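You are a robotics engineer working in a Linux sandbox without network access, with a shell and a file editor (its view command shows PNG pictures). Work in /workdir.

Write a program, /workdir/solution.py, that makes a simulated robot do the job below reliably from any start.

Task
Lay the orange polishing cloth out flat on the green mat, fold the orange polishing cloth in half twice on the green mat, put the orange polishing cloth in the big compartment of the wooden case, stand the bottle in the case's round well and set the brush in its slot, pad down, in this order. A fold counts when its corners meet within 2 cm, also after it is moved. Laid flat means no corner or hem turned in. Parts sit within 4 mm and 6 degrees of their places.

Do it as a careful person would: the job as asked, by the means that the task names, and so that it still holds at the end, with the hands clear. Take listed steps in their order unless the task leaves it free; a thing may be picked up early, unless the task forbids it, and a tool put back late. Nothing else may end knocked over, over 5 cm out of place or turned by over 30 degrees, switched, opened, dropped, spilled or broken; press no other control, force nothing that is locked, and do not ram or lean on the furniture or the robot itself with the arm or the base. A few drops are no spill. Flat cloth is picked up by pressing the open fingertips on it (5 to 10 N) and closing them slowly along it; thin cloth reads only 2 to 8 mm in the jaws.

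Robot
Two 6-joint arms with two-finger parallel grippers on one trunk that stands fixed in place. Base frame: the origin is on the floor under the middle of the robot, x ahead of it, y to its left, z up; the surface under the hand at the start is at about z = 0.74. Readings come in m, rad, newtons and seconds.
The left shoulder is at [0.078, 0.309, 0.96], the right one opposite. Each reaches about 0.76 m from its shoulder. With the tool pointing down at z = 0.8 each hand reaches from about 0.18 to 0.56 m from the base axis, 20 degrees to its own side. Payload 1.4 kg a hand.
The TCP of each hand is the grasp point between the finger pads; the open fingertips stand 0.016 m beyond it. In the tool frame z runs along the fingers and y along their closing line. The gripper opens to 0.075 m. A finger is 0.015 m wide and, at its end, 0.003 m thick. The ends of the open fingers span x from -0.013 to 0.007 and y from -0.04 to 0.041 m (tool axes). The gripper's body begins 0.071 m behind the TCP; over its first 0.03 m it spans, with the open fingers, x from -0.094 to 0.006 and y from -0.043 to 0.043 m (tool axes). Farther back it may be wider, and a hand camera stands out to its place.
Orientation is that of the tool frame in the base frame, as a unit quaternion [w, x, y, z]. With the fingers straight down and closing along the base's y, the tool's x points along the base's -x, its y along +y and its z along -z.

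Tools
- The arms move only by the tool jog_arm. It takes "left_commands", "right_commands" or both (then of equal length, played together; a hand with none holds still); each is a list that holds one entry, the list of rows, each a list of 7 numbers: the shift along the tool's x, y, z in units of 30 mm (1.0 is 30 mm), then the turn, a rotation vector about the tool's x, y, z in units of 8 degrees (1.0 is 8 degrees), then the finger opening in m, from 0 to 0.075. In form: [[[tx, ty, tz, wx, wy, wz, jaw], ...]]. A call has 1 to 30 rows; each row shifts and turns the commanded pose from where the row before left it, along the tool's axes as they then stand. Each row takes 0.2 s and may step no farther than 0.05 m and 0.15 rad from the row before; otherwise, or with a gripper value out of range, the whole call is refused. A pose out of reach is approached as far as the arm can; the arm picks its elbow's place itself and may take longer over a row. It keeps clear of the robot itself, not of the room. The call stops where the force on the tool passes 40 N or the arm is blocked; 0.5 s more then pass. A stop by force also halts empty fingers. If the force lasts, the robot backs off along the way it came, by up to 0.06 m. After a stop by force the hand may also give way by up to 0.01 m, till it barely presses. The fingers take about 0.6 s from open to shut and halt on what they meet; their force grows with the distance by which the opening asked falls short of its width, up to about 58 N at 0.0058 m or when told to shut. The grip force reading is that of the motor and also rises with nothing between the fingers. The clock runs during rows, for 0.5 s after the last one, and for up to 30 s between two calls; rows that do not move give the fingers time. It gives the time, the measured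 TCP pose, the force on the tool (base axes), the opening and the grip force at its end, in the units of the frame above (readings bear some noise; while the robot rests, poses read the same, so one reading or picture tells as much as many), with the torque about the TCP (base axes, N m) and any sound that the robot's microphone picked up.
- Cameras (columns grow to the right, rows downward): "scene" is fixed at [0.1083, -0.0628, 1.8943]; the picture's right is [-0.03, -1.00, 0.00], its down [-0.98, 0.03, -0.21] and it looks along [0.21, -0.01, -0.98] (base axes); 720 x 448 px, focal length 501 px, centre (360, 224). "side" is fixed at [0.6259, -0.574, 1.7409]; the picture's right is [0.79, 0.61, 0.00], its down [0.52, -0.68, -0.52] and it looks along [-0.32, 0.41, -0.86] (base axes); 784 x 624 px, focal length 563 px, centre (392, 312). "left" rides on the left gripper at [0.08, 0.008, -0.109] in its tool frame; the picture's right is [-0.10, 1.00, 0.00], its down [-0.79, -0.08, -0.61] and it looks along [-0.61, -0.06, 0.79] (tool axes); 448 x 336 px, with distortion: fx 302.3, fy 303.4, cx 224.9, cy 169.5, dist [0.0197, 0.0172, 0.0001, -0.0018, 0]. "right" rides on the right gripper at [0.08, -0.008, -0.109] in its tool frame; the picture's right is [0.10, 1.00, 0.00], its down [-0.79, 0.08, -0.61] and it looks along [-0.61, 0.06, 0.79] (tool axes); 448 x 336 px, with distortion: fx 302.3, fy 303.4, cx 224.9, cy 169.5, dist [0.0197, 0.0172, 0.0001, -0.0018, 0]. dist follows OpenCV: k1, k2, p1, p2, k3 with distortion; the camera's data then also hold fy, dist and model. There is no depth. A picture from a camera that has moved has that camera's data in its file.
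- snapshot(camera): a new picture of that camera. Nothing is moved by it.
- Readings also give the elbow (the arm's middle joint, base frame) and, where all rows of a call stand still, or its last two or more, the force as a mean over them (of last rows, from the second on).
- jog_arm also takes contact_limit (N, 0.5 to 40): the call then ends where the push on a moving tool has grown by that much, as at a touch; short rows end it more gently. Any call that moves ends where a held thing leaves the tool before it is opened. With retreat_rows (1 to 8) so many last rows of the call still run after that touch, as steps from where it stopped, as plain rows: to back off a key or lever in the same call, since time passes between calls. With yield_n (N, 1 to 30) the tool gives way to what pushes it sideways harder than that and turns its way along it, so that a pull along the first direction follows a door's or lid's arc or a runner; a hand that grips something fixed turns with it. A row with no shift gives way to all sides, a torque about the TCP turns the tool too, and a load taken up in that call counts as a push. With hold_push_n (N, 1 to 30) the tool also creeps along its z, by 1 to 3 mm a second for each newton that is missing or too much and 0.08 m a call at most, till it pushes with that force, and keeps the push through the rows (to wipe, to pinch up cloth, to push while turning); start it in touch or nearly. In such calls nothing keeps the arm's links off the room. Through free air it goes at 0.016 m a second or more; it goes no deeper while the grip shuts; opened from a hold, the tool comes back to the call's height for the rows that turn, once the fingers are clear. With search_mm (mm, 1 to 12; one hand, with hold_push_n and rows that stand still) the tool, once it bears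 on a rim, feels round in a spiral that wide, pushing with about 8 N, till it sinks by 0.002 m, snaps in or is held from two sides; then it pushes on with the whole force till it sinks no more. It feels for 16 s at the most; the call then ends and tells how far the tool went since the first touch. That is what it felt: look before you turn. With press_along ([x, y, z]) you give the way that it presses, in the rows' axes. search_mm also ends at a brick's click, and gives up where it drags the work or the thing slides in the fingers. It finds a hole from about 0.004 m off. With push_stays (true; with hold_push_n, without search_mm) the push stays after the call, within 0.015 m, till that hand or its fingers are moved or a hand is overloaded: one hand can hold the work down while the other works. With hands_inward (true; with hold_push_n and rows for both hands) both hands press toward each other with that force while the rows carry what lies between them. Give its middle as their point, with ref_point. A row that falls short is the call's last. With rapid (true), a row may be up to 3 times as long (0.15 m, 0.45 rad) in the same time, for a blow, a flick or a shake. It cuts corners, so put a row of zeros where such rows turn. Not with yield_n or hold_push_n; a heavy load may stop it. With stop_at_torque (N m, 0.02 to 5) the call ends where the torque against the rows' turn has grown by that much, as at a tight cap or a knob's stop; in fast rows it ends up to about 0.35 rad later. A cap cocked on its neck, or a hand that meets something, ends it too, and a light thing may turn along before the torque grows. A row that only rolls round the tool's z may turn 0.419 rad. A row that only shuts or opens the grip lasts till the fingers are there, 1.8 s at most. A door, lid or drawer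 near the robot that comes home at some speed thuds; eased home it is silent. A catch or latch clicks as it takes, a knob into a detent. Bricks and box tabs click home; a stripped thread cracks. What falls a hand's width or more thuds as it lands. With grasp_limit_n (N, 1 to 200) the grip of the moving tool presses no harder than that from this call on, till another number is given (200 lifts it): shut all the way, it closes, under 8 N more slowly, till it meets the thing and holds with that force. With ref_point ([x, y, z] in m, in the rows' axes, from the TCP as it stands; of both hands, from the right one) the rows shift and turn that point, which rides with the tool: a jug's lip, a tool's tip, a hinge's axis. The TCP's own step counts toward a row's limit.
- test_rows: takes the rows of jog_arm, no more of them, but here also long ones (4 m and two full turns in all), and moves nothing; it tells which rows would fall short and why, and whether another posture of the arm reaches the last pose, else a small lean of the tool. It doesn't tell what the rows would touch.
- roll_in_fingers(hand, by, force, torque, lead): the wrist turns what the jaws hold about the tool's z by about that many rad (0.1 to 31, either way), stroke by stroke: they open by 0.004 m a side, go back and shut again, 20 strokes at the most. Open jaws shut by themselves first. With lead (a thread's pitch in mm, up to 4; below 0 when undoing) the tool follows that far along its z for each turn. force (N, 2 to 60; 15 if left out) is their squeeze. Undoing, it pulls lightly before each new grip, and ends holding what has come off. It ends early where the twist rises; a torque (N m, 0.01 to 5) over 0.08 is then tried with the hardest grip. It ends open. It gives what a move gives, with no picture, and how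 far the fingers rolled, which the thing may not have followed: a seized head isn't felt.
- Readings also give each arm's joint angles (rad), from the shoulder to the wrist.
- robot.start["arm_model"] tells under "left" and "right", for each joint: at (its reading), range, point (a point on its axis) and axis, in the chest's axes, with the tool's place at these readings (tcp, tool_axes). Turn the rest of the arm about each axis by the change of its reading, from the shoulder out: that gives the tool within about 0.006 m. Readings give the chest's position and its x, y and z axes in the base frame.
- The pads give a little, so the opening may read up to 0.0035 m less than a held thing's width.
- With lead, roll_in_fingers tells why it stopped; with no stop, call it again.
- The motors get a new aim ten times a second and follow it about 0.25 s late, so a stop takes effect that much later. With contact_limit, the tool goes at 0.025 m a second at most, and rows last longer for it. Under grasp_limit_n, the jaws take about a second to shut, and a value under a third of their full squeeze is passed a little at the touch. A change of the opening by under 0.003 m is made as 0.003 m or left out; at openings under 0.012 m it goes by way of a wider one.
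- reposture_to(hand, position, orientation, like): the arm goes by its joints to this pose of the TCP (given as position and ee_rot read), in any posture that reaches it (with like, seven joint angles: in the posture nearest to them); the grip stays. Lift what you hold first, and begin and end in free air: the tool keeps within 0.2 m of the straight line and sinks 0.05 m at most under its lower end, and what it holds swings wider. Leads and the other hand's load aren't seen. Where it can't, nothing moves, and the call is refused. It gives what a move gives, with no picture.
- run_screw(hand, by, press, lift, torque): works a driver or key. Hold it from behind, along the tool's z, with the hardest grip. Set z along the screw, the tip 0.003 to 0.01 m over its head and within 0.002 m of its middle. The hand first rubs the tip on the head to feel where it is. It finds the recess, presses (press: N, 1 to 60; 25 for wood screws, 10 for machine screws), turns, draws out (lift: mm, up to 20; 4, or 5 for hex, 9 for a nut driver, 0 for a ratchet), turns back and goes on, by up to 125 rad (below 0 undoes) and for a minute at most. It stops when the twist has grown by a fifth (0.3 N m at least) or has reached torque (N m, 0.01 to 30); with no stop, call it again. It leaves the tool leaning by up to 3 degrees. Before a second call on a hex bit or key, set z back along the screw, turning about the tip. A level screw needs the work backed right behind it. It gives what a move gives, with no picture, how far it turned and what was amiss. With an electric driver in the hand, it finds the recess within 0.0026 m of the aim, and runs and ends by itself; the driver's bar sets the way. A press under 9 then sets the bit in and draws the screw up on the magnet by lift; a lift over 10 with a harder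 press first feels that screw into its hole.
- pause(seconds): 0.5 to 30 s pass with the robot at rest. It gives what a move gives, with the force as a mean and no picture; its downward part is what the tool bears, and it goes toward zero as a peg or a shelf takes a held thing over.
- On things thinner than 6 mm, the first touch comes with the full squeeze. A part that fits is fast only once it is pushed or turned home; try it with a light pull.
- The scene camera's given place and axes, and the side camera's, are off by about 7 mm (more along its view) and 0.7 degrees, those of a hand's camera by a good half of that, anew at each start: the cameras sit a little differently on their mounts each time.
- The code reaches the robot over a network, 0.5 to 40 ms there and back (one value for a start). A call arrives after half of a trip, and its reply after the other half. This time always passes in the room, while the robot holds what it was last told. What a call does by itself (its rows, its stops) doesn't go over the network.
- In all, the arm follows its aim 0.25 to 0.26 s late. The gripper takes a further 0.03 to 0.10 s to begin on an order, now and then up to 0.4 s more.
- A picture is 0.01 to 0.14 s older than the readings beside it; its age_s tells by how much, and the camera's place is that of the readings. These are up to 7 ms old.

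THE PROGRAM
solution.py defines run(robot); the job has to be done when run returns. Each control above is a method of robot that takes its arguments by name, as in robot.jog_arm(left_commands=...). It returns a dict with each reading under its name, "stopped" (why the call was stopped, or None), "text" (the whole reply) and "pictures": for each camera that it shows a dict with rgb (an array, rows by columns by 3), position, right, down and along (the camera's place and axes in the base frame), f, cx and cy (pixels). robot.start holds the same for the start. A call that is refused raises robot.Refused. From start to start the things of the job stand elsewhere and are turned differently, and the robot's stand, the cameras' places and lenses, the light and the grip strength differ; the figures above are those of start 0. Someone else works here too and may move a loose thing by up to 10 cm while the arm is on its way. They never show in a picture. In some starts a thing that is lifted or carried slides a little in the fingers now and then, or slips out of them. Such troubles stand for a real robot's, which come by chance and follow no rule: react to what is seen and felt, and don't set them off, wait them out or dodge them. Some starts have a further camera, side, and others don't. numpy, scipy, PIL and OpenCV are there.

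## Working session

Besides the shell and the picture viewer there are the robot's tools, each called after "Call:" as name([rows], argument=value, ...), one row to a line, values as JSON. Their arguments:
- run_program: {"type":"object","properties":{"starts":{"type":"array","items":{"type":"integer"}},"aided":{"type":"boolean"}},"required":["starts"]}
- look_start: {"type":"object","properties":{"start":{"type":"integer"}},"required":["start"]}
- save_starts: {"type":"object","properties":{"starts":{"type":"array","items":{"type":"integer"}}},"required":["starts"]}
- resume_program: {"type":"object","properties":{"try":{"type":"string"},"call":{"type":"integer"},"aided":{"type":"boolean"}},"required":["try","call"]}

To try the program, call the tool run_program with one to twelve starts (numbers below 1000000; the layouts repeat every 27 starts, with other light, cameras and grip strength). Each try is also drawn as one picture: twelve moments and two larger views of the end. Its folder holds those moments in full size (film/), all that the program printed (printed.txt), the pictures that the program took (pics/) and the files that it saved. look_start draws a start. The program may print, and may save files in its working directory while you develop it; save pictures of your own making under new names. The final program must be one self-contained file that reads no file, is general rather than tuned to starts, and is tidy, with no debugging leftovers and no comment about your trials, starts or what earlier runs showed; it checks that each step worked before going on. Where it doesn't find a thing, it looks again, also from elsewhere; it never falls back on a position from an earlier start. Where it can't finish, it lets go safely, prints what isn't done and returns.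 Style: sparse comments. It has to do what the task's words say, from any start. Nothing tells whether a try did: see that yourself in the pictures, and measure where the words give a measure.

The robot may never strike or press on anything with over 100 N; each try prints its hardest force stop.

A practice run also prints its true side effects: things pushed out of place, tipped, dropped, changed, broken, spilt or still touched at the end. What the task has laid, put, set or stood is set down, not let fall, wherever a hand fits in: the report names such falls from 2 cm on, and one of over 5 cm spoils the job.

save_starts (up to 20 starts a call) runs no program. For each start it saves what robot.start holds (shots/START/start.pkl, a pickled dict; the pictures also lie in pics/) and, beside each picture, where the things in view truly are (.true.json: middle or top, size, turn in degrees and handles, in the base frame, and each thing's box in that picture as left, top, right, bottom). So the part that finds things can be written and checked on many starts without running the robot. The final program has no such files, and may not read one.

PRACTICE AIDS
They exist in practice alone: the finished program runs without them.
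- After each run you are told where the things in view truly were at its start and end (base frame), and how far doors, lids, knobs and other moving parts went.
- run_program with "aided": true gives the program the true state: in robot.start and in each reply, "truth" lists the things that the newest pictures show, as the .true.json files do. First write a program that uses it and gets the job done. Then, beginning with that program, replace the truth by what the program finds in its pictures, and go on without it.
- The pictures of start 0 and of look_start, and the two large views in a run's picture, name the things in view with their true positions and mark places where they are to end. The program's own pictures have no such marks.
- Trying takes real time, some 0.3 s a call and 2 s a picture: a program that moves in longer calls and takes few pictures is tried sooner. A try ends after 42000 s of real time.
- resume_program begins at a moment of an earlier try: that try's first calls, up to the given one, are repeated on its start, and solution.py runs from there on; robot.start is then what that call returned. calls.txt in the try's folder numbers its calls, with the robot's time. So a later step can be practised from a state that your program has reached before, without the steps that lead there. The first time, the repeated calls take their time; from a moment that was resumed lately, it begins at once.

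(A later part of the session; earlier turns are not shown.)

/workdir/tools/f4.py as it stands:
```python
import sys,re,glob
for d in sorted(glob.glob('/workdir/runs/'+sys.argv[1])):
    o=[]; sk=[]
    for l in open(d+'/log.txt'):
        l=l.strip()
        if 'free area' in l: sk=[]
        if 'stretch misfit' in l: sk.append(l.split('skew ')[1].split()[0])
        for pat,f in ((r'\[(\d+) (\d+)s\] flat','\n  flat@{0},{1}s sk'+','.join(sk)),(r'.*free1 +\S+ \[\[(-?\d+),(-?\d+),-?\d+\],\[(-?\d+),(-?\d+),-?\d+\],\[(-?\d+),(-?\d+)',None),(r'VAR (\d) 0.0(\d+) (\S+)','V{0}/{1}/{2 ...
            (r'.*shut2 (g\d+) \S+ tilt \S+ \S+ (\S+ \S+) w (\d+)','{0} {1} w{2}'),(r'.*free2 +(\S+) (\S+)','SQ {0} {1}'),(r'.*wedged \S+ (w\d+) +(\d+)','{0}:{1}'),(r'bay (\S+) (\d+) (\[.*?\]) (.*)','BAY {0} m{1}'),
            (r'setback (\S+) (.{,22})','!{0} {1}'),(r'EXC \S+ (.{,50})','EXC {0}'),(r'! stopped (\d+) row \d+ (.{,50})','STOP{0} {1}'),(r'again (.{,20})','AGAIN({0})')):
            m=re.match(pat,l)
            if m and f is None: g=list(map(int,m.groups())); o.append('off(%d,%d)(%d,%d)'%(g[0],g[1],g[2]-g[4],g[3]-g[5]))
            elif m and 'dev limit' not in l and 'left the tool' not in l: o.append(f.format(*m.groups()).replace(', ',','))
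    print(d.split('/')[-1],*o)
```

Call:
run_program(starts=[2,10,12,14,27,28,30,34,35,40,47,48], aided=true)

```text
start 2: the program ran to its end; ended at 800 s after 509 calls; force stops 0; side effects: none; picture: runs/204_start2/film.png
truly, at the start (base frame, m): orange polishing cloth middle [0.508, -0.236, 0.757], its own corners [[0.471, -0.146, 0.741], [0.516, -0.216, 0.741], [0.597, -0.288, 0.741], [0.5, -0.174, 0.776]], 23% lying open; green mat top [0.525, -0.005, 0.74], turned -90.0 degrees; big compartment of the wooden case top [0.485, 0.348, 0.75], turned -90.0 degrees; cleaner bottle middle [0.54, 0.547, 0.789], turned 124.0 degrees; record brush middle [0.449, 0.482, 0.76], turned -81.0 degrees; cleaning job tray middle [0.485, 0.36, 0.747], turned -90.0 degrees; wooden case middle [0.485, 0.318, 0.758], turned -90.0 degrees
truly, at the end (base frame, m): orange polishing cloth middle [0.589, -0.051, 0.748], its own corners [[0.588, 0.122, 0.759], [0.588, -0.094, 0.742], [0.497, -0.177, 0.741], [0.584, -0.101, 0.742]], 33% lying open; green mat top [0.525, -0.005, 0.74], turned -90.0 degrees; big compartment of the wooden case top [0.485, 0.348, 0.75], turned -90.0 degrees; cleaner bottle middle [0.54, 0.547, 0.789], turned 124.0 degrees; record brush middle [0.449, 0.482, 0.76], turned -81.0 degrees; cleaning job tray middle [0.485, 0.36, 0.747], turned -90.0 degrees; wooden case middle [0.485, 0.318, 0.758], turned -90.0 degrees; channel one fader middle [0.485, -0.647, 0.789], slid to 0.0 (shut 0.0, open 0.07); channel two fader middle [0.481, -0.678, 0.789], slid to 0.008 (shut 0.0, open 0.07); channel three fader middle [0.466, -0.704, 0.789], slid to 0.004 (shut 0.0, open 0.07); channel four fader middle [0.451, -0.731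, 0.789], slid to 0.0 (shut 0.0, open 0.07); channel five fader middle [0.447, -0.762, 0.789], slid to 0.008 (shut 0.0, open 0.07); channel six fader middle [0.432, -0.788, 0.789], slid to 0.004 (shut 0.0, open 0.07)
truly, parts that move: channel one fader slides from 0 (shut) to 70 (open) mm: 0 at the start, 0 to 0 on the way, 0 at the end; channel two fader slides from 0 (shut) to 70 (open) mm: 8 at the start, 8 to 8 on the way, 8 at the end; channel three fader slides from 0 (shut) to 70 (open) mm: 4 at the start, 4 to 4 on the way, 4 at the end; channel four fader slides from 0 (shut) to 70 (open) mm: 0 at the start, 0 to 0 on the way, 0 at the end; channel five fader slides from 0 (shut) to 70 (open) mm: 8 at the start, 8 to 8 on the way, 8 at the end; channel six fader slides from 0 (shut) to 70 (open) mm: 4 at the start, 4 to 4 on the way, 4 at the end

start 10: the program ran to its end; ended at 801 s after 507 calls; force stops 0; side effects: care cloth is still touched; picture: runs/204_start10/film.png
truly, at the start (base frame, m): orange polishing cloth middle [0.471, -0.449, 0.757], its own corners [[0.434, -0.355, 0.741], [0.466, -0.429, 0.741], [0.555, -0.503, 0.741], [0.5, -0.4, 0.745]], 27% lying open; green mat top [0.475, -0.105, 0.74], turned -90.0 degrees; big compartment of the wooden case top [0.435, 0.248, 0.75], turned -90.0 degrees; cleaner bottle middle [0.495, 0.382, 0.794], turned -75.0 degrees; record brush middle [0.399, 0.382, 0.76], turned -81.0 degrees; cleaning job tray middle [0.435, 0.26, 0.747], turned -90.0 degrees; wooden case middle [0.435, 0.218, 0.758], turned -90.0 degrees
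truly, at the end (base frame, m): orange polishing cloth middle [0.416, -0.075, 0.745], its own corners [[0.368, -0.142, 0.741], [0.366, -0.137, 0.742], [0.342, -0.12, 0.747], [0.36, -0.131, 0.752]], 26% lying open; green mat top [0.475, -0.105, 0.74], turned -90.0 degrees; big compartment of the wooden case top [0.435, 0.248, 0.75], turned -90.0 degrees; cleaner bottle middle [0.495, 0.382, 0.794], turned -75.0 degrees; record brush middle [0.399, 0.382, 0.76], turned -81.0 degrees; wooden case middle [0.435, 0.218, 0.758], turned -90.0 degrees; cleaning job tray middle [0.435, 0.26, 0.747], turned -90.0 degrees
truly, parts that move: channel one fader slides from 0 (shut) to 70 (open) mm: 0 at the start, 0 to 0 on the way, 0 at the end; channel two fader slides from 0 (shut) to 70 (open) mm: 8 at the start, 8 to 8 on the way, 8 at the end; channel three fader slides from 0 (shut) to 70 (open) mm: 4 at the start, 4 to 4 on the way, 4 at the end

start 12: the program ran to its end; ended at 859 s after 515 calls; force stops 0; side effects: none; picture: runs/204_start12/film.png
truly, at the start (base frame, m): orange polishing cloth middle [0.416, -0.271, 0.757], its own corners [[0.419, -0.165, 0.741], [0.415, -0.247, 0.741], [0.467, -0.361, 0.741], [0.456, -0.253, 0.741]], 25% lying open; green mat top [0.475, -0.005, 0.74], turned -90.0 degrees; big compartment of the wooden case top [0.435, 0.348, 0.75], turned -90.0 degrees; cleaner bottle middle [0.472, 0.583, 0.789], turned -25.0 degrees; record brush middle [0.399, 0.482, 0.76], turned -81.0 degrees; cleaning job tray middle [0.435, 0.36, 0.747], turned -90.0 degrees; wooden case middle [0.435, 0.318, 0.758], turned -90.0 degrees
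truly, at the end (base frame, m): orange polishing cloth middle [0.437, -0.046, 0.745], its own corners [[0.412, -0.122, 0.746], [0.418, -0.129, 0.741], [0.467, -0.133, 0.741], [0.438, -0.119, 0.741]], 30% lying open; green mat top [0.475, -0.005, 0.74], turned -90.0 degrees; big compartment of the wooden case top [0.435, 0.348, 0.75], turned -90.0 degrees; cleaner bottle middle [0.472, 0.583, 0.789], turned -25.0 degrees; record brush middle [0.399, 0.482, 0.76], turned -81.0 degrees; cleaning job tray middle [0.435, 0.36, 0.747], turned -90.0 degrees; wooden case middle [0.435, 0.318, 0.758], turned -90.0 degrees; channel one fader middle [0.435, -0.647, 0.789], slid to 0.0 (shut 0.0, open 0.07); channel two fader middle [0.431, -0.678, 0.789], slid to 0.008 (shut 0.0, open 0.07); channel three fader middle [0.416, -0.705, 0.789], slid to 0.004 (shut 0.0, open 0.07); channel four fader middle [0.401, -0.731, 0.789], slid to 0.0 (shut 0.0, open 0.07); channel five fader middle [0.397, -0.762, 0.789], slid to 0.008 (shut 0.0, open 0.07); channel six fader middle [0.382, -0.788, 0.789], slid to 0.004 (shut 0.0, open 0.07)
truly, parts that move: channel one fader slides from 0 (shut) to 70 (open) mm: 0 at the start, 0 to 0 on the way, 0 at the end; channel two fader slides from 0 (shut) to 70 (open) mm: 8 at the start, 8 to 8 on the way, 8 at the end; channel three fader slides from 0 (shut) to 70 (open) mm: 4 at the start, 4 to 4 on the way, 4 at the end; channel four fader slides from 0 (shut) to 70 (open) mm: 0 at the start, 0 to 0 on the way, 0 at the end; channel five fader slides from 0 (shut) to 70 (open) mm: 8 at the start, 8 to 8 on the way, 8 at the end; channel six fader slides from 0 (shut) to 70 (open) mm: 4 at the start, 4 to 4 on the way, 4 at the end; effect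 fader slides from 0 (shut) to 70 (open) mm: 0 at the start, 0 to 0 on the way, 0 at the end

start 14: the program ran to its end; ended at 904 s after 555 calls; force stops 1, the hardest at 49 N; side effects: none; picture: runs/204_start14/film.png
truly, at the start (base frame, m): orange polishing cloth middle [0.465, -0.309, 0.757], its own corners [[0.476, -0.193, 0.741], [0.47, -0.289, 0.741], [0.515, -0.383, 0.744], [0.474, -0.254, 0.773]], 24% lying open; green mat top [0.525, -0.055, 0.74], turned -90.0 degrees; big compartment of the wooden case top [0.485, 0.298, 0.75], turned -90.0 degrees; cleaner bottle middle [0.523, 0.543, 0.789], turned -73.0 degrees; record brush middle [0.449, 0.432, 0.76], turned -81.0 degrees; cleaning job tray middle [0.485, 0.31, 0.747], turned -90.0 degrees; wooden case middle [0.485, 0.268, 0.758], turned -90.0 degrees
truly, at the end (base frame, m): orange polishing cloth middle [0.492, 0.3, 0.753], its own corners [[0.55, 0.242, 0.751], [0.55, 0.239, 0.753], [0.551, 0.24, 0.752], [0.549, 0.239, 0.751]], 27% lying open; green mat top [0.525, -0.055, 0.74], turned -90.0 degrees; big compartment of the wooden case top [0.485, 0.298, 0.75], turned -90.0 degrees; cleaner bottle middle [0.523, 0.543, 0.789], turned -73.0 degrees; record brush middle [0.449, 0.432, 0.76], turned -81.0 degrees; cleaning job tray middle [0.485, 0.31, 0.747], turned -90.0 degrees; wooden case middle [0.485, 0.268, 0.758], turned -90.0 degrees; channel one fader middle [0.484, -0.698, 0.789], slid to 0.0 (shut 0.0, open 0.07); channel two fader middle [0.481, -0.728, 0.789], slid to 0.008 (shut 0.0, open 0.07); channel three fader middle [0.466, -0.755, 0.789], slid to 0.004 (shut 0.0, open 0.07); channel four fader middle [0.451, -0.781, 0.789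], slid to 0.0 (shut 0.0, open 0.07)
truly, parts that move: channel one fader slides from 0 (shut) to 70 (open) mm: 0 at the start, 0 to 0 on the way, 0 at the end; channel two fader slides from 0 (shut) to 70 (open) mm: 8 at the start, 8 to 8 on the way, 8 at the end; channel three fader slides from 0 (shut) to 70 (open) mm: 4 at the start, 4 to 4 on the way, 4 at the end; channel four fader slides from 0 (shut) to 70 (open) mm: 0 at the start, 0 to 0 on the way, 0 at the end; channel five fader slides from 0 (shut) to 70 (open) mm: 8 at the start, 8 to 8 on the way, 8 at the end; channel six fader slides from 0 (shut) to 70 (open) mm: 4 at the start, 4 to 4 on the way, 4 at the end; effect fader slides from 0 (shut) to 70 (open) mm: 0 at the start, 0 to 0 on the way, 0 at the end

start 27: the program ran to its end; ended at 801 s after 490 calls; force stops 0; side effects: care cloth is still touched; picture: runs/204_start27/film.png
truly, at the start (base frame, m): orange polishing cloth middle [0.447, -0.444, 0.756], its own corners [[0.411, -0.342, 0.741], [0.452, -0.416, 0.741], [0.53, -0.51, 0.741], [0.487, -0.414, 0.741]], 26% lying open; green mat top [0.475, -0.155, 0.74], turned -90.0 degrees; big compartment of the wooden case top [0.435, 0.198, 0.75], turned -90.0 degrees; cleaner bottle middle [0.5, 0.435, 0.789], turned -43.0 degrees; record brush middle [0.399, 0.332, 0.76], turned -81.0 degrees; cleaning job tray middle [0.435, 0.21, 0.747], turned -90.0 degrees; wooden case middle [0.435, 0.168, 0.758], turned -90.0 degrees
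truly, at the end (base frame, m): orange polishing cloth middle [0.466, -0.183, 0.752], its own corners [[0.407, -0.138, 0.741], [0.424, -0.191, 0.741], [0.521, -0.34, 0.772], [0.409, -0.161, 0.742]], 29% lying open; green mat top [0.475, -0.155, 0.74], turned -90.0 degrees; big compartment of the wooden case top [0.435, 0.198, 0.75], turned -90.0 degrees; cleaner bottle middle [0.5, 0.435, 0.789], turned -43.0 degrees; record brush middle [0.399, 0.332, 0.76], turned -81.0 degrees; wooden case middle [0.435, 0.168, 0.758], turned -90.0 degrees; cleaning job tray middle [0.435, 0.21, 0.747], turned -90.0 degrees
truly, parts that move: channel one fader slides from 0 (shut) to 70 (open) mm: 0 at the start, 0 to 0 on the way, 0 at the end; channel two fader slides from 0 (shut) to 70 (open) mm: 8 at the start, 8 to 8 on the way, 8 at the end; channel three fader slides from 0 (shut) to 70 (open) mm: 4 at the start, 4 to 4 on the way, 4 at the end; channel four fader slides from 0 (shut) to 70 (open) mm: 0 at the start, 0 to 0 on the way, 0 at the end

start 28: the program ran to its end; ended at 939 s after 602 calls; force stops 0; side effects: none; picture: runs/204_start28/film.png
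truly, at the start (base frame, m): orange polishing cloth middle [0.497, -0.466, 0.757], its own corners [[0.425, -0.378, 0.741], [0.483, -0.442, 0.741], [0.597, -0.46, 0.741], [0.466, -0.53, 0.741]], 27% lying open; green mat top [0.525, -0.155, 0.74], turned -90.0 degrees; big compartment of the wooden case top [0.485, 0.198, 0.75], turned -90.0 degrees; cleaner bottle middle [0.554, 0.421, 0.789], turned 162.0 degrees; record brush middle [0.449, 0.332, 0.76], turned -81.0 degrees; cleaning job tray middle [0.485, 0.21, 0.747], turned -90.0 degrees; wooden case middle [0.485, 0.168, 0.758], turned -90.0 degrees
truly, at the end (base frame, m): orange polishing cloth middle [0.485, 0.203, 0.754], its own corners [[0.539, 0.136, 0.763], [0.537, 0.137, 0.751], [0.54, 0.142, 0.751], [0.538, 0.151, 0.758]], 27% lying open; green mat top [0.525, -0.155, 0.74], turned -90.0 degrees; big compartment of the wooden case top [0.485, 0.198, 0.75], turned -90.0 degrees; cleaner bottle middle [0.554, 0.421, 0.789], turned 162.0 degrees; record brush middle [0.449, 0.332, 0.76], turned -81.0 degrees; cleaning job tray middle [0.485, 0.21, 0.747], turned -90.0 degrees; wooden case middle [0.485, 0.168, 0.758], turned -90.0 degrees
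truly, parts that move: channel one fader slides from 0 (shut) to 70 (open) mm: 0 at the start, 0 to 0 on the way, 0 at the end; channel two fader slides from 0 (shut) to 70 (open) mm: 8 at the start, 8 to 8 on the way, 8 at the end; channel three fader slides from 0 (shut) to 70 (open) mm: 4 at the start, 4 to 4 on the way, 4 at the end; channel four fader slides from 0 (shut) to 70 (open) mm: 0 at the start, 0 to 0 on the way, 0 at the end; channel five fader slides from 0 (shut) to 70 (open) mm: 8 at the start, 8 to 8 on the way, 8 at the end

start 30: the program ran to its end; ended at 800 s after 466 calls; force stops 0; side effects: care cloth is still touched; picture: runs/204_start30/film.png
truly, at the start (base frame, m): orange polishing cloth middle [0.541, -0.464, 0.759], its own corners [[0.508, -0.372, 0.741], [0.549, -0.44, 0.741], [0.622, -0.532, 0.741], [0.56, -0.426, 0.76]], 24% lying open; green mat top [0.525, -0.155, 0.74], turned -90.0 degrees; big compartment of the wooden case top [0.485, 0.198, 0.75], turned -90.0 degrees; cleaner bottle middle [0.576, 0.42, 0.789], turned 148.0 degrees; record brush middle [0.449, 0.332, 0.76], turned -81.0 degrees; cleaning job tray middle [0.485, 0.21, 0.747], turned -90.0 degrees; wooden case middle [0.485, 0.168, 0.758], turned -90.0 degrees
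truly, at the end (base frame, m): orange polishing cloth middle [0.514, -0.119, 0.741], its own corners [[0.393, -0.244, 0.745], [0.643, -0.247, 0.757], [0.633, 0.002, 0.748], [0.381, 0.013, 0.741]], 97% lying open; green mat top [0.525, -0.155, 0.74], turned -90.0 degrees; big compartment of the wooden case top [0.485, 0.198, 0.75], turned -90.0 degrees; cleaner bottle middle [0.576, 0.42, 0.789], turned 148.0 degrees; record brush middle [0.449, 0.332, 0.76], turned -81.0 degrees; wooden case middle [0.485, 0.168, 0.758], turned -90.0 degrees; cleaning job tray middle [0.485, 0.21, 0.747], turned -90.0 degrees
truly, parts that move: channel one fader slides from 0 (shut) to 70 (open) mm: 0 at the start, 0 to 0 on the way, 0 at the end; channel two fader slides from 0 (shut) to 70 (open) mm: 8 at the start, 8 to 8 on the way, 8 at the end; channel three fader slides from 0 (shut) to 70 (open) mm: 4 at the start, 4 to 4 on the way, 4 at the end; channel four fader slides from 0 (shut) to 70 (open) mm: 0 at the start, 0 to 0 on the way, 0 at the end; channel five fader slides from 0 (shut) to 70 (open) mm: 8 at the start, 8 to 8 on the way, 8 at the end; channel six fader slides from 0 (shut) to 70 (open) mm: 4 at the start, 4 to 4 on the way, 4 at the end; effect fader slides from 0 (shut) to 70 (open) mm: 0 at the start, 0 to 0 on the way, 0 at the end

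start 34: the program ran to its end; ended at 801 s after 473 calls; force stops 0; side effects: none; picture: runs/204_start34/film.png
truly, at the start (base frame, m): orange polishing cloth middle [0.47, -0.497, 0.753], its own corners [[0.458, -0.385, 0.741], [0.485, -0.473, 0.741], [0.568, -0.554, 0.741], [0.371, -0.53, 0.741]], 36% lying open; green mat top [0.525, -0.155, 0.74], turned -90.0 degrees; big compartment of the wooden case top [0.485, 0.198, 0.75], turned -90.0 degrees; cleaner bottle middle [0.528, 0.438, 0.789], turned 37.0 degrees; record brush middle [0.449, 0.332, 0.76], turned -81.0 degrees; cleaning job tray middle [0.485, 0.21, 0.747], turned -90.0 degrees; wooden case middle [0.485, 0.168, 0.758], turned -90.0 degrees
truly, at the end (base frame, m): orange polishing cloth middle [0.509, -0.126, 0.741], its own corners [[0.636, -0.251, 0.743], [0.635, 0.004, 0.741], [0.378, 0.0, 0.741], [0.392, -0.249, 0.756]], 100% lying open; green mat top [0.525, -0.155, 0.74], turned -90.0 degrees; big compartment of the wooden case top [0.485, 0.198, 0.75], turned -90.0 degrees; cleaner bottle middle [0.528, 0.438, 0.789], turned 37.0 degrees; record brush middle [0.449, 0.332, 0.76], turned -81.0 degrees; cleaning job tray middle [0.485, 0.21, 0.747], turned -90.0 degrees; wooden case middle [0.485, 0.168, 0.758], turned -90.0 degrees
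truly, parts that move: channel one fader slides from 0 (shut) to 70 (open) mm: 0 at the start, 0 to 0 on the way, 0 at the end; channel two fader slides from 0 (shut) to 70 (open) mm: 8 at the start, 8 to 8 on the way, 8 at the end; channel three fader slides from 0 (shut) to 70 (open) mm: 4 at the start, 4 to 4 on the way, 4 at the end; channel four fader slides from 0 (shut) to 70 (open) mm: 0 at the start, 0 to 0 on the way, 0 at the end; channel five fader slides from 0 (shut) to 70 (open) mm: 8 at the start, 8 to 8 on the way, 8 at the end; channel six fader slides from 0 (shut) to 70 (open) mm: 4 at the start, 4 to 4 on the way, 4 at the end; effect fader slides from 0 (shut) to 70 (open) mm: 0 at the start, 0 to 0 on the way, 0 at the end; rack amplifier power switch turns from -13 (shut) to 13 (open) degrees: -13 at the start, -13 to -13 on the way, -13 at the end

start 35: the program ran to its end; ended at 806 s after 518 calls; force stops 0; side effects: none; picture: runs/204_start35/film.png
truly, at the start (base frame, m): orange polishing cloth middle [0.462, -0.385, 0.754], its own corners [[0.44, -0.281, 0.741], [0.469, -0.356, 0.741], [0.56, -0.476, 0.741], [0.374, -0.395, 0.741]], 35% lying open; green mat top [0.425, -0.055, 0.74], turned -90.0 degrees; big compartment of the wooden case top [0.385, 0.298, 0.75], turned -90.0 degrees; cleaner bottle middle [0.453, 0.543, 0.789], turned -13.0 degrees; record brush middle [0.349, 0.432, 0.76], turned -81.0 degrees; cleaning job tray middle [0.385, 0.31, 0.747], turned -90.0 degrees; wooden case middle [0.385, 0.268, 0.758], turned -90.0 degrees
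truly, at the end (base frame, m): orange polishing cloth middle [0.418, -0.019, 0.742], its own corners [[0.306, 0.111, 0.741], [0.522, 0.091, 0.741], [0.539, -0.149, 0.744], [0.284, -0.138, 0.741]], 96% lying open; green mat top [0.425, -0.055, 0.74], turned -90.0 degrees; big compartment of the wooden case top [0.385, 0.298, 0.75], turned -90.0 degrees; cleaner bottle middle [0.453, 0.543, 0.789], turned -13.0 degrees; record brush middle [0.349, 0.432, 0.76], turned -81.0 degrees; cleaning job tray middle [0.385, 0.31, 0.747], turned -90.0 degrees; wooden case middle [0.385, 0.268, 0.758], turned -90.0 degrees; channel one fader middle [0.384, -0.697, 0.789], slid to 0.0 (shut 0.0, open 0.07); channel two fader middle [0.381, -0.728, 0.789], slid to 0.008 (shut 0.0, open 0.07); channel three fader middle [0.366, -0.755, 0.789], slid to 0.004 (shut 0.0, open 0.07); channel four fader middle [0.351, -0.781, 0.789], slid to 0.0 (shut 0.0, open 0.07); channel five fader middle [0.347, -0.812, 0.789], slid to 0.008 (shut 0.0, open 0.07)
truly, parts that move: channel one fader slides from 0 (shut) to 70 (open) mm: 0 at the start, 0 to 0 on the way, 0 at the end; channel two fader slides from 0 (shut) to 70 (open) mm: 8 at the start, 8 to 8 on the way, 8 at the end; channel three fader slides from 0 (shut) to 70 (open) mm: 4 at the start, 4 to 4 on the way, 4 at the end; channel four fader slides from 0 (shut) to 70 (open) mm: 0 at the start, 0 to 0 on the way, 0 at the end; channel five fader slides from 0 (shut) to 70 (open) mm: 8 at the start, 8 to 8 on the way, 8 at the end; channel six fader slides from 0 (shut) to 70 (open) mm: 4 at the start, 4 to 4 on the way, 4 at the end; mixer effect knob turns from -135 (shut) to 135 (open) degrees: 10 at the start, 10 to 10 on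 the way, 10 at the end; effect fader slides from 0 (shut) to 70 (open) mm: 0 at the start, 0 to 0 on the way, 0 at the end

start 40: the program ran to its end; ended at 802 s after 490 calls; force stops 0; side effects: none; picture: runs/204_start40/film.png
truly, at the start (base frame, m): orange polishing cloth middle [0.448, -0.372, 0.758], its own corners [[0.405, -0.262, 0.741], [0.452, -0.32, 0.741], [0.543, -0.42, 0.741], [0.399, -0.419, 0.741]], 26% lying open; green mat top [0.475, -0.105, 0.74], turned -90.0 degrees; big compartment of the wooden case top [0.435, 0.248, 0.75], turned -90.0 degrees; cleaner bottle middle [0.532, 0.465, 0.789], turned -112.0 degrees; record brush middle [0.399, 0.382, 0.76], turned -81.0 degrees; cleaning job tray middle [0.435, 0.26, 0.747], turned -90.0 degrees; wooden case middle [0.435, 0.218, 0.758], turned -90.0 degrees
truly, at the end (base frame, m): orange polishing cloth middle [0.547, -0.08, 0.747], its own corners [[0.472, -0.153, 0.741], [0.552, 0.04, 0.741], [0.447, -0.013, 0.741], [0.545, -0.201, 0.751]], 47% lying open; green mat top [0.475, -0.105, 0.74], turned -90.0 degrees; big compartment of the wooden case top [0.435, 0.248, 0.75], turned -90.0 degrees; cleaner bottle middle [0.532, 0.465, 0.789], turned -112.0 degrees; record brush middle [0.399, 0.382, 0.76], turned -81.0 degrees; wooden case middle [0.435, 0.218, 0.758], turned -90.0 degrees; cleaning job tray middle [0.435, 0.26, 0.747], turned -90.0 degrees
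truly, parts that move: channel one fader slides from 0 (shut) to 70 (open) mm: 0 at the start, 0 to 0 on the way, 0 at the end; channel two fader slides from 0 (shut) to 70 (open) mm: 8 at the start, 8 to 8 on the way, 8 at the end; channel three fader slides from 0 (shut) to 70 (open) mm: 4 at the start, 4 to 4 on the way, 4 at the end; channel four fader slides from 0 (shut) to 70 (open) mm: 0 at the start, 0 to 0 on the way, 0 at the end

start 47: the program ran to its end; ended at 800 s after 541 calls; force stops 0; side effects: none; picture: runs/204_start47/film.png
truly, at the start (base frame, m): orange polishing cloth middle [0.439, -0.395, 0.749], its own corners [[0.407, -0.28, 0.741], [0.433, -0.361, 0.741], [0.535, -0.442, 0.739], [0.401, -0.453, 0.716]], 21% lying open; green mat top [0.425, -0.005, 0.74], turned -90.0 degrees; big compartment of the wooden case top [0.385, 0.348, 0.75], turned -90.0 degrees; cleaner bottle middle [0.468, 0.571, 0.789], turned 158.0 degrees; record brush middle [0.349, 0.482, 0.76], turned -81.0 degrees; cleaning job tray middle [0.385, 0.36, 0.747], turned -90.0 degrees; wooden case middle [0.385, 0.318, 0.758], turned -90.0 degrees
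truly, at the end (base frame, m): orange polishing cloth middle [0.421, 0.004, 0.742], its own corners [[0.55, -0.121, 0.741], [0.299, -0.121, 0.741], [0.291, 0.131, 0.741], [0.545, 0.131, 0.741]], 98% lying open; green mat top [0.425, -0.005, 0.74], turned -90.0 degrees; big compartment of the wooden case top [0.385, 0.348, 0.75], turned -90.0 degrees; cleaner bottle middle [0.468, 0.571, 0.789], turned 158.0 degrees; record brush middle [0.349, 0.482, 0.76], turned -81.0 degrees; cleaning job tray middle [0.385, 0.36, 0.747], turned -90.0 degrees; wooden case middle [0.385, 0.318, 0.758], turned -90.0 degrees; channel one fader middle [0.385, -0.647, 0.789], slid to 0.0 (shut 0.0, open 0.07); channel two fader middle [0.381, -0.678, 0.789], slid to 0.008 (shut 0.0, open 0.07); channel three fader middle [0.366, -0.705, 0.789], slid to 0.004 (shut 0.0, open 0.07); channel four fader middle [0.351, -0.731, 0.789], slid to 0.0 (shut 0.0, open 0.07); channel five fader middle [0.347, -0.762, 0.789], slid to 0.008 (shut 0.0, open 0.07)
truly, parts that move: channel one fader slides from 0 (shut) to 70 (open) mm: 0 at the start, 0 to 0 on the way, 0 at the end; channel two fader slides from 0 (shut) to 70 (open) mm: 8 at the start, 8 to 8 on the way, 8 at the end; channel three fader slides from 0 (shut) to 70 (open) mm: 4 at the start, 4 to 4 on the way, 4 at the end; channel four fader slides from 0 (shut) to 70 (open) mm: 0 at the start, 0 to 0 on the way, 0 at the end; channel five fader slides from 0 (shut) to 70 (open) mm: 8 at the start, 8 to 8 on the way, 8 at the end; channel six fader slides from 0 (shut) to 70 (open) mm: 4 at the start, 4 to 4 on the way, 4 at the end; effect fader slides from 0 (shut) to 70 (open) mm: 0 at the start, 0 to 0 on the way, 0 at the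 end

start 48: the program ran to its end; ended at 800 s after 453 calls; force stops 0; side effects: care cloth is still touched; picture: runs/204_start48/film.png
truly, at the start (base frame, m): orange polishing cloth middle [0.498, -0.327, 0.757], its own corners [[0.483, -0.223, 0.741], [0.485, -0.309, 0.741], [0.556, -0.415, 0.741], [0.536, -0.292, 0.741]], 26% lying open; green mat top [0.575, -0.055, 0.74], turned -90.0 degrees; big compartment of the wooden case top [0.535, 0.298, 0.75], turned -90.0 degrees; cleaner bottle middle [0.585, 0.518, 0.789], turned -89.0 degrees; record brush middle [0.499, 0.432, 0.76], turned -81.0 degrees; cleaning job tray middle [0.535, 0.31, 0.747], turned -90.0 degrees; wooden case middle [0.535, 0.268, 0.758], turned -90.0 degrees
truly, at the end (base frame, m): orange polishing cloth middle [0.56, -0.042, 0.748], its own corners [[0.525, -0.02, 0.741], [0.566, -0.169, 0.779], [0.533, -0.036, 0.745], [0.549, 0.111, 0.741]], 54% lying open; green mat top [0.575, -0.055, 0.74], turned -90.0 degrees; big compartment of the wooden case top [0.534, 0.3, 0.75], turned -90.0 degrees; cleaner bottle middle [0.585, 0.518, 0.789], turned -89.0 degrees; record brush middle [0.499, 0.432, 0.76], turned -81.0 degrees; wooden case middle [0.534, 0.27, 0.758], turned -90.0 degrees; cleaning job tray middle [0.535, 0.31, 0.747], turned -90.0 degrees
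truly, parts that move: channel one fader slides from 0 (shut) to 70 (open) mm: 0 at the start, 0 to 0 on the way, 0 at the end; channel two fader slides from 0 (shut) to 70 (open) mm: 8 at the start, 8 to 8 on the way, 8 at the end
```

```bash
cd /workdir; python3 tools/f4.py '204_*'
```

```text
204_start10 
  flat@201,337s sk6,-4 !fold_once the pinch missed the m AGAIN(askew1) 
  flat@270,448s sk4,-2 !fold_once the pinch missed the m AGAIN(askew1) 
  flat@339,548s sk4,-4 !fold_once the pinch missed the m AGAIN(askew1) 
  flat@374,596s sk6,-5 !fold_once the pinch missed the m off(-8,-2)(-1,1) V2/62/0.9 g62 [-24,-48,23,24] [-7,-14,18,19] w2327 !fold_twice the pinch missed the m g74 [-31,-52,47,44] [6,6,-7,-7] w2727 !fold_twice the pinch missed the m g75 [-17,-11,40,40] [10,7,-1,-1] w2327 SQ 34/34 [[15,-10,4],[26,-22,-3],[25,-17,-2]] AGAIN(bad)
204_start12 
  flat@468,780s sk2,-3 off(-6,0)(-3,0) V1/64/0 g64 [-23,-34,25,23] [10,9,-6,-5] w27 SQ 56/56 [[20,-17,-5],[30,-47,-5],[-1,-9,-5]] AGAIN(bad)
204_start14 STOP210 (right hand): the force on the tool passed its lim 
  flat@453,736s sk4,0 off(-5,-3)(-3,3) V2/62/0 g62 [-42,-42,38,39] [-20,-16,-3,-5] w2233 SQ 8/8 [[-1,1,0],[7,3,-1],[0,3,-1]] w30:7 BAY 3/4 m4
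204_start2 
  flat@129,198s sk10,-4 off(-3,8)(-22,9) V2/62/0 g62 [-16,-19,33,25] [4,4,1,4] w2306 SQ 67/67 [[24,-48,0],[42,-45,0],[3,10,0]] AGAIN(bad) 
  flat@309,484s sk4,-9,0 off(-2,-7)(5,-9) V2/5/0 g50 [-5,-11,20,6] [12,8,8,14] w1919 SQ 50/50 [[24,-30,2],[33,-35,0],[3,5,0]] AGAIN(bad)
204_start27 
  flat@231,367s sk1,-5 off(-5,-2)(-1,3) V1/64/0 g64 [-32,-31,26,24] [17,20,18,20] w31 SQ 24/24 [[5,-2,1],[14,-9,-2],[-3,9,-2]] w31:24 BAY 15/15 m6
204_start28 
  flat@196,318s sk1,-8 off(-12,-6)(0,3) V2/62/0.9 !fold_twice there is no room for b !fold_twice there is no room for b !fold_twice there is no room for b AGAIN(bad) 
  flat@496,776s sk7,-12,-9,-6 off(-4,-2)(-6,-1) V2/62/0 g62 [-22,-37,24,25] [-2,-6,0,0] w2129 SQ 15/18 [[15,-3,-9],[12,4,-11],[4,5,-11]] w32:16 BAY 15/16 m4
204_start30 
  flat@131,200s sk4,-6 off(3,-4)(-1,1) V1/64/0 g64 [-24,-28,22,24] [19,14,26,24] w29 SQ 41/42 [[24,-34,8],[15,-14,-7],[2,-2,-6]] AGAIN(bad)
204_start34 
  flat@219,348s sk2,-10,-3,-10,-1 !fold_once the pinch missed the m AGAIN(askew1) 
  flat@261,416s sk5,-12,-6 !fold_once the pinch missed the m AGAIN(askew1) 
  flat@303,489s sk1,-11,-6 !fold_once the pinch missed the m AGAIN(askew1) 
  flat@345,562s sk5,-10,-5 !fold_once the pinch missed the m AGAIN(askew1) 
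  flat@380,629s sk2,-8 !fold_once the pinch missed the m AGAIN(askew1) 
  flat@415,684s sk5,-7 !fold_once the pinch missed the m AGAIN(askew1)
204_start35 
  flat@143,216s sk6,-12,-8 !fold_once the pinch missed the m AGAIN(askew1) STOP185 (left hand): the arm was blocked (arm near the oth 
  flat@214,322s sk2,-3 off(-4,-4)(-4,0) V1/64/0 g64 [-25,-27,29,23] [34,32,15,7] w29 SQ 33/33 [[1,-1,1],[4,-33,-2],[-6,-32,-1]] AGAIN(bad) 
  flat@499,776s sk3,-7 !fold_once the pinch missed the m AGAIN(askew1)
204_start40
204_start47 
  flat@235,369s sk5,-9,-6 !fold_once the pinch missed the m AGAIN(askew1) 
  flat@277,430s sk7,-8,-6 !fold_once the pinch missed the m AGAIN(askew1) 
  flat@312,479s sk5,-8 !fold_once the pinch missed the m AGAIN(askew1) 
  flat@347,529s sk8,-8 !fold_once the pinch missed the m AGAIN(askew1) 
  flat@389,584s sk2,-10,-8 !fold_once the pinch missed the m AGAIN(askew1) 
  flat@424,629s sk2,-5 !fold_once the pinch missed the m AGAIN(askew1) 
  flat@466,690s sk8,-9,-4 !fold_once the pinch missed the m AGAIN(askew1) 
  flat@501,739s sk5,-7 !fold_once the pinch missed the m AGAIN(askew1)
204_start48
```

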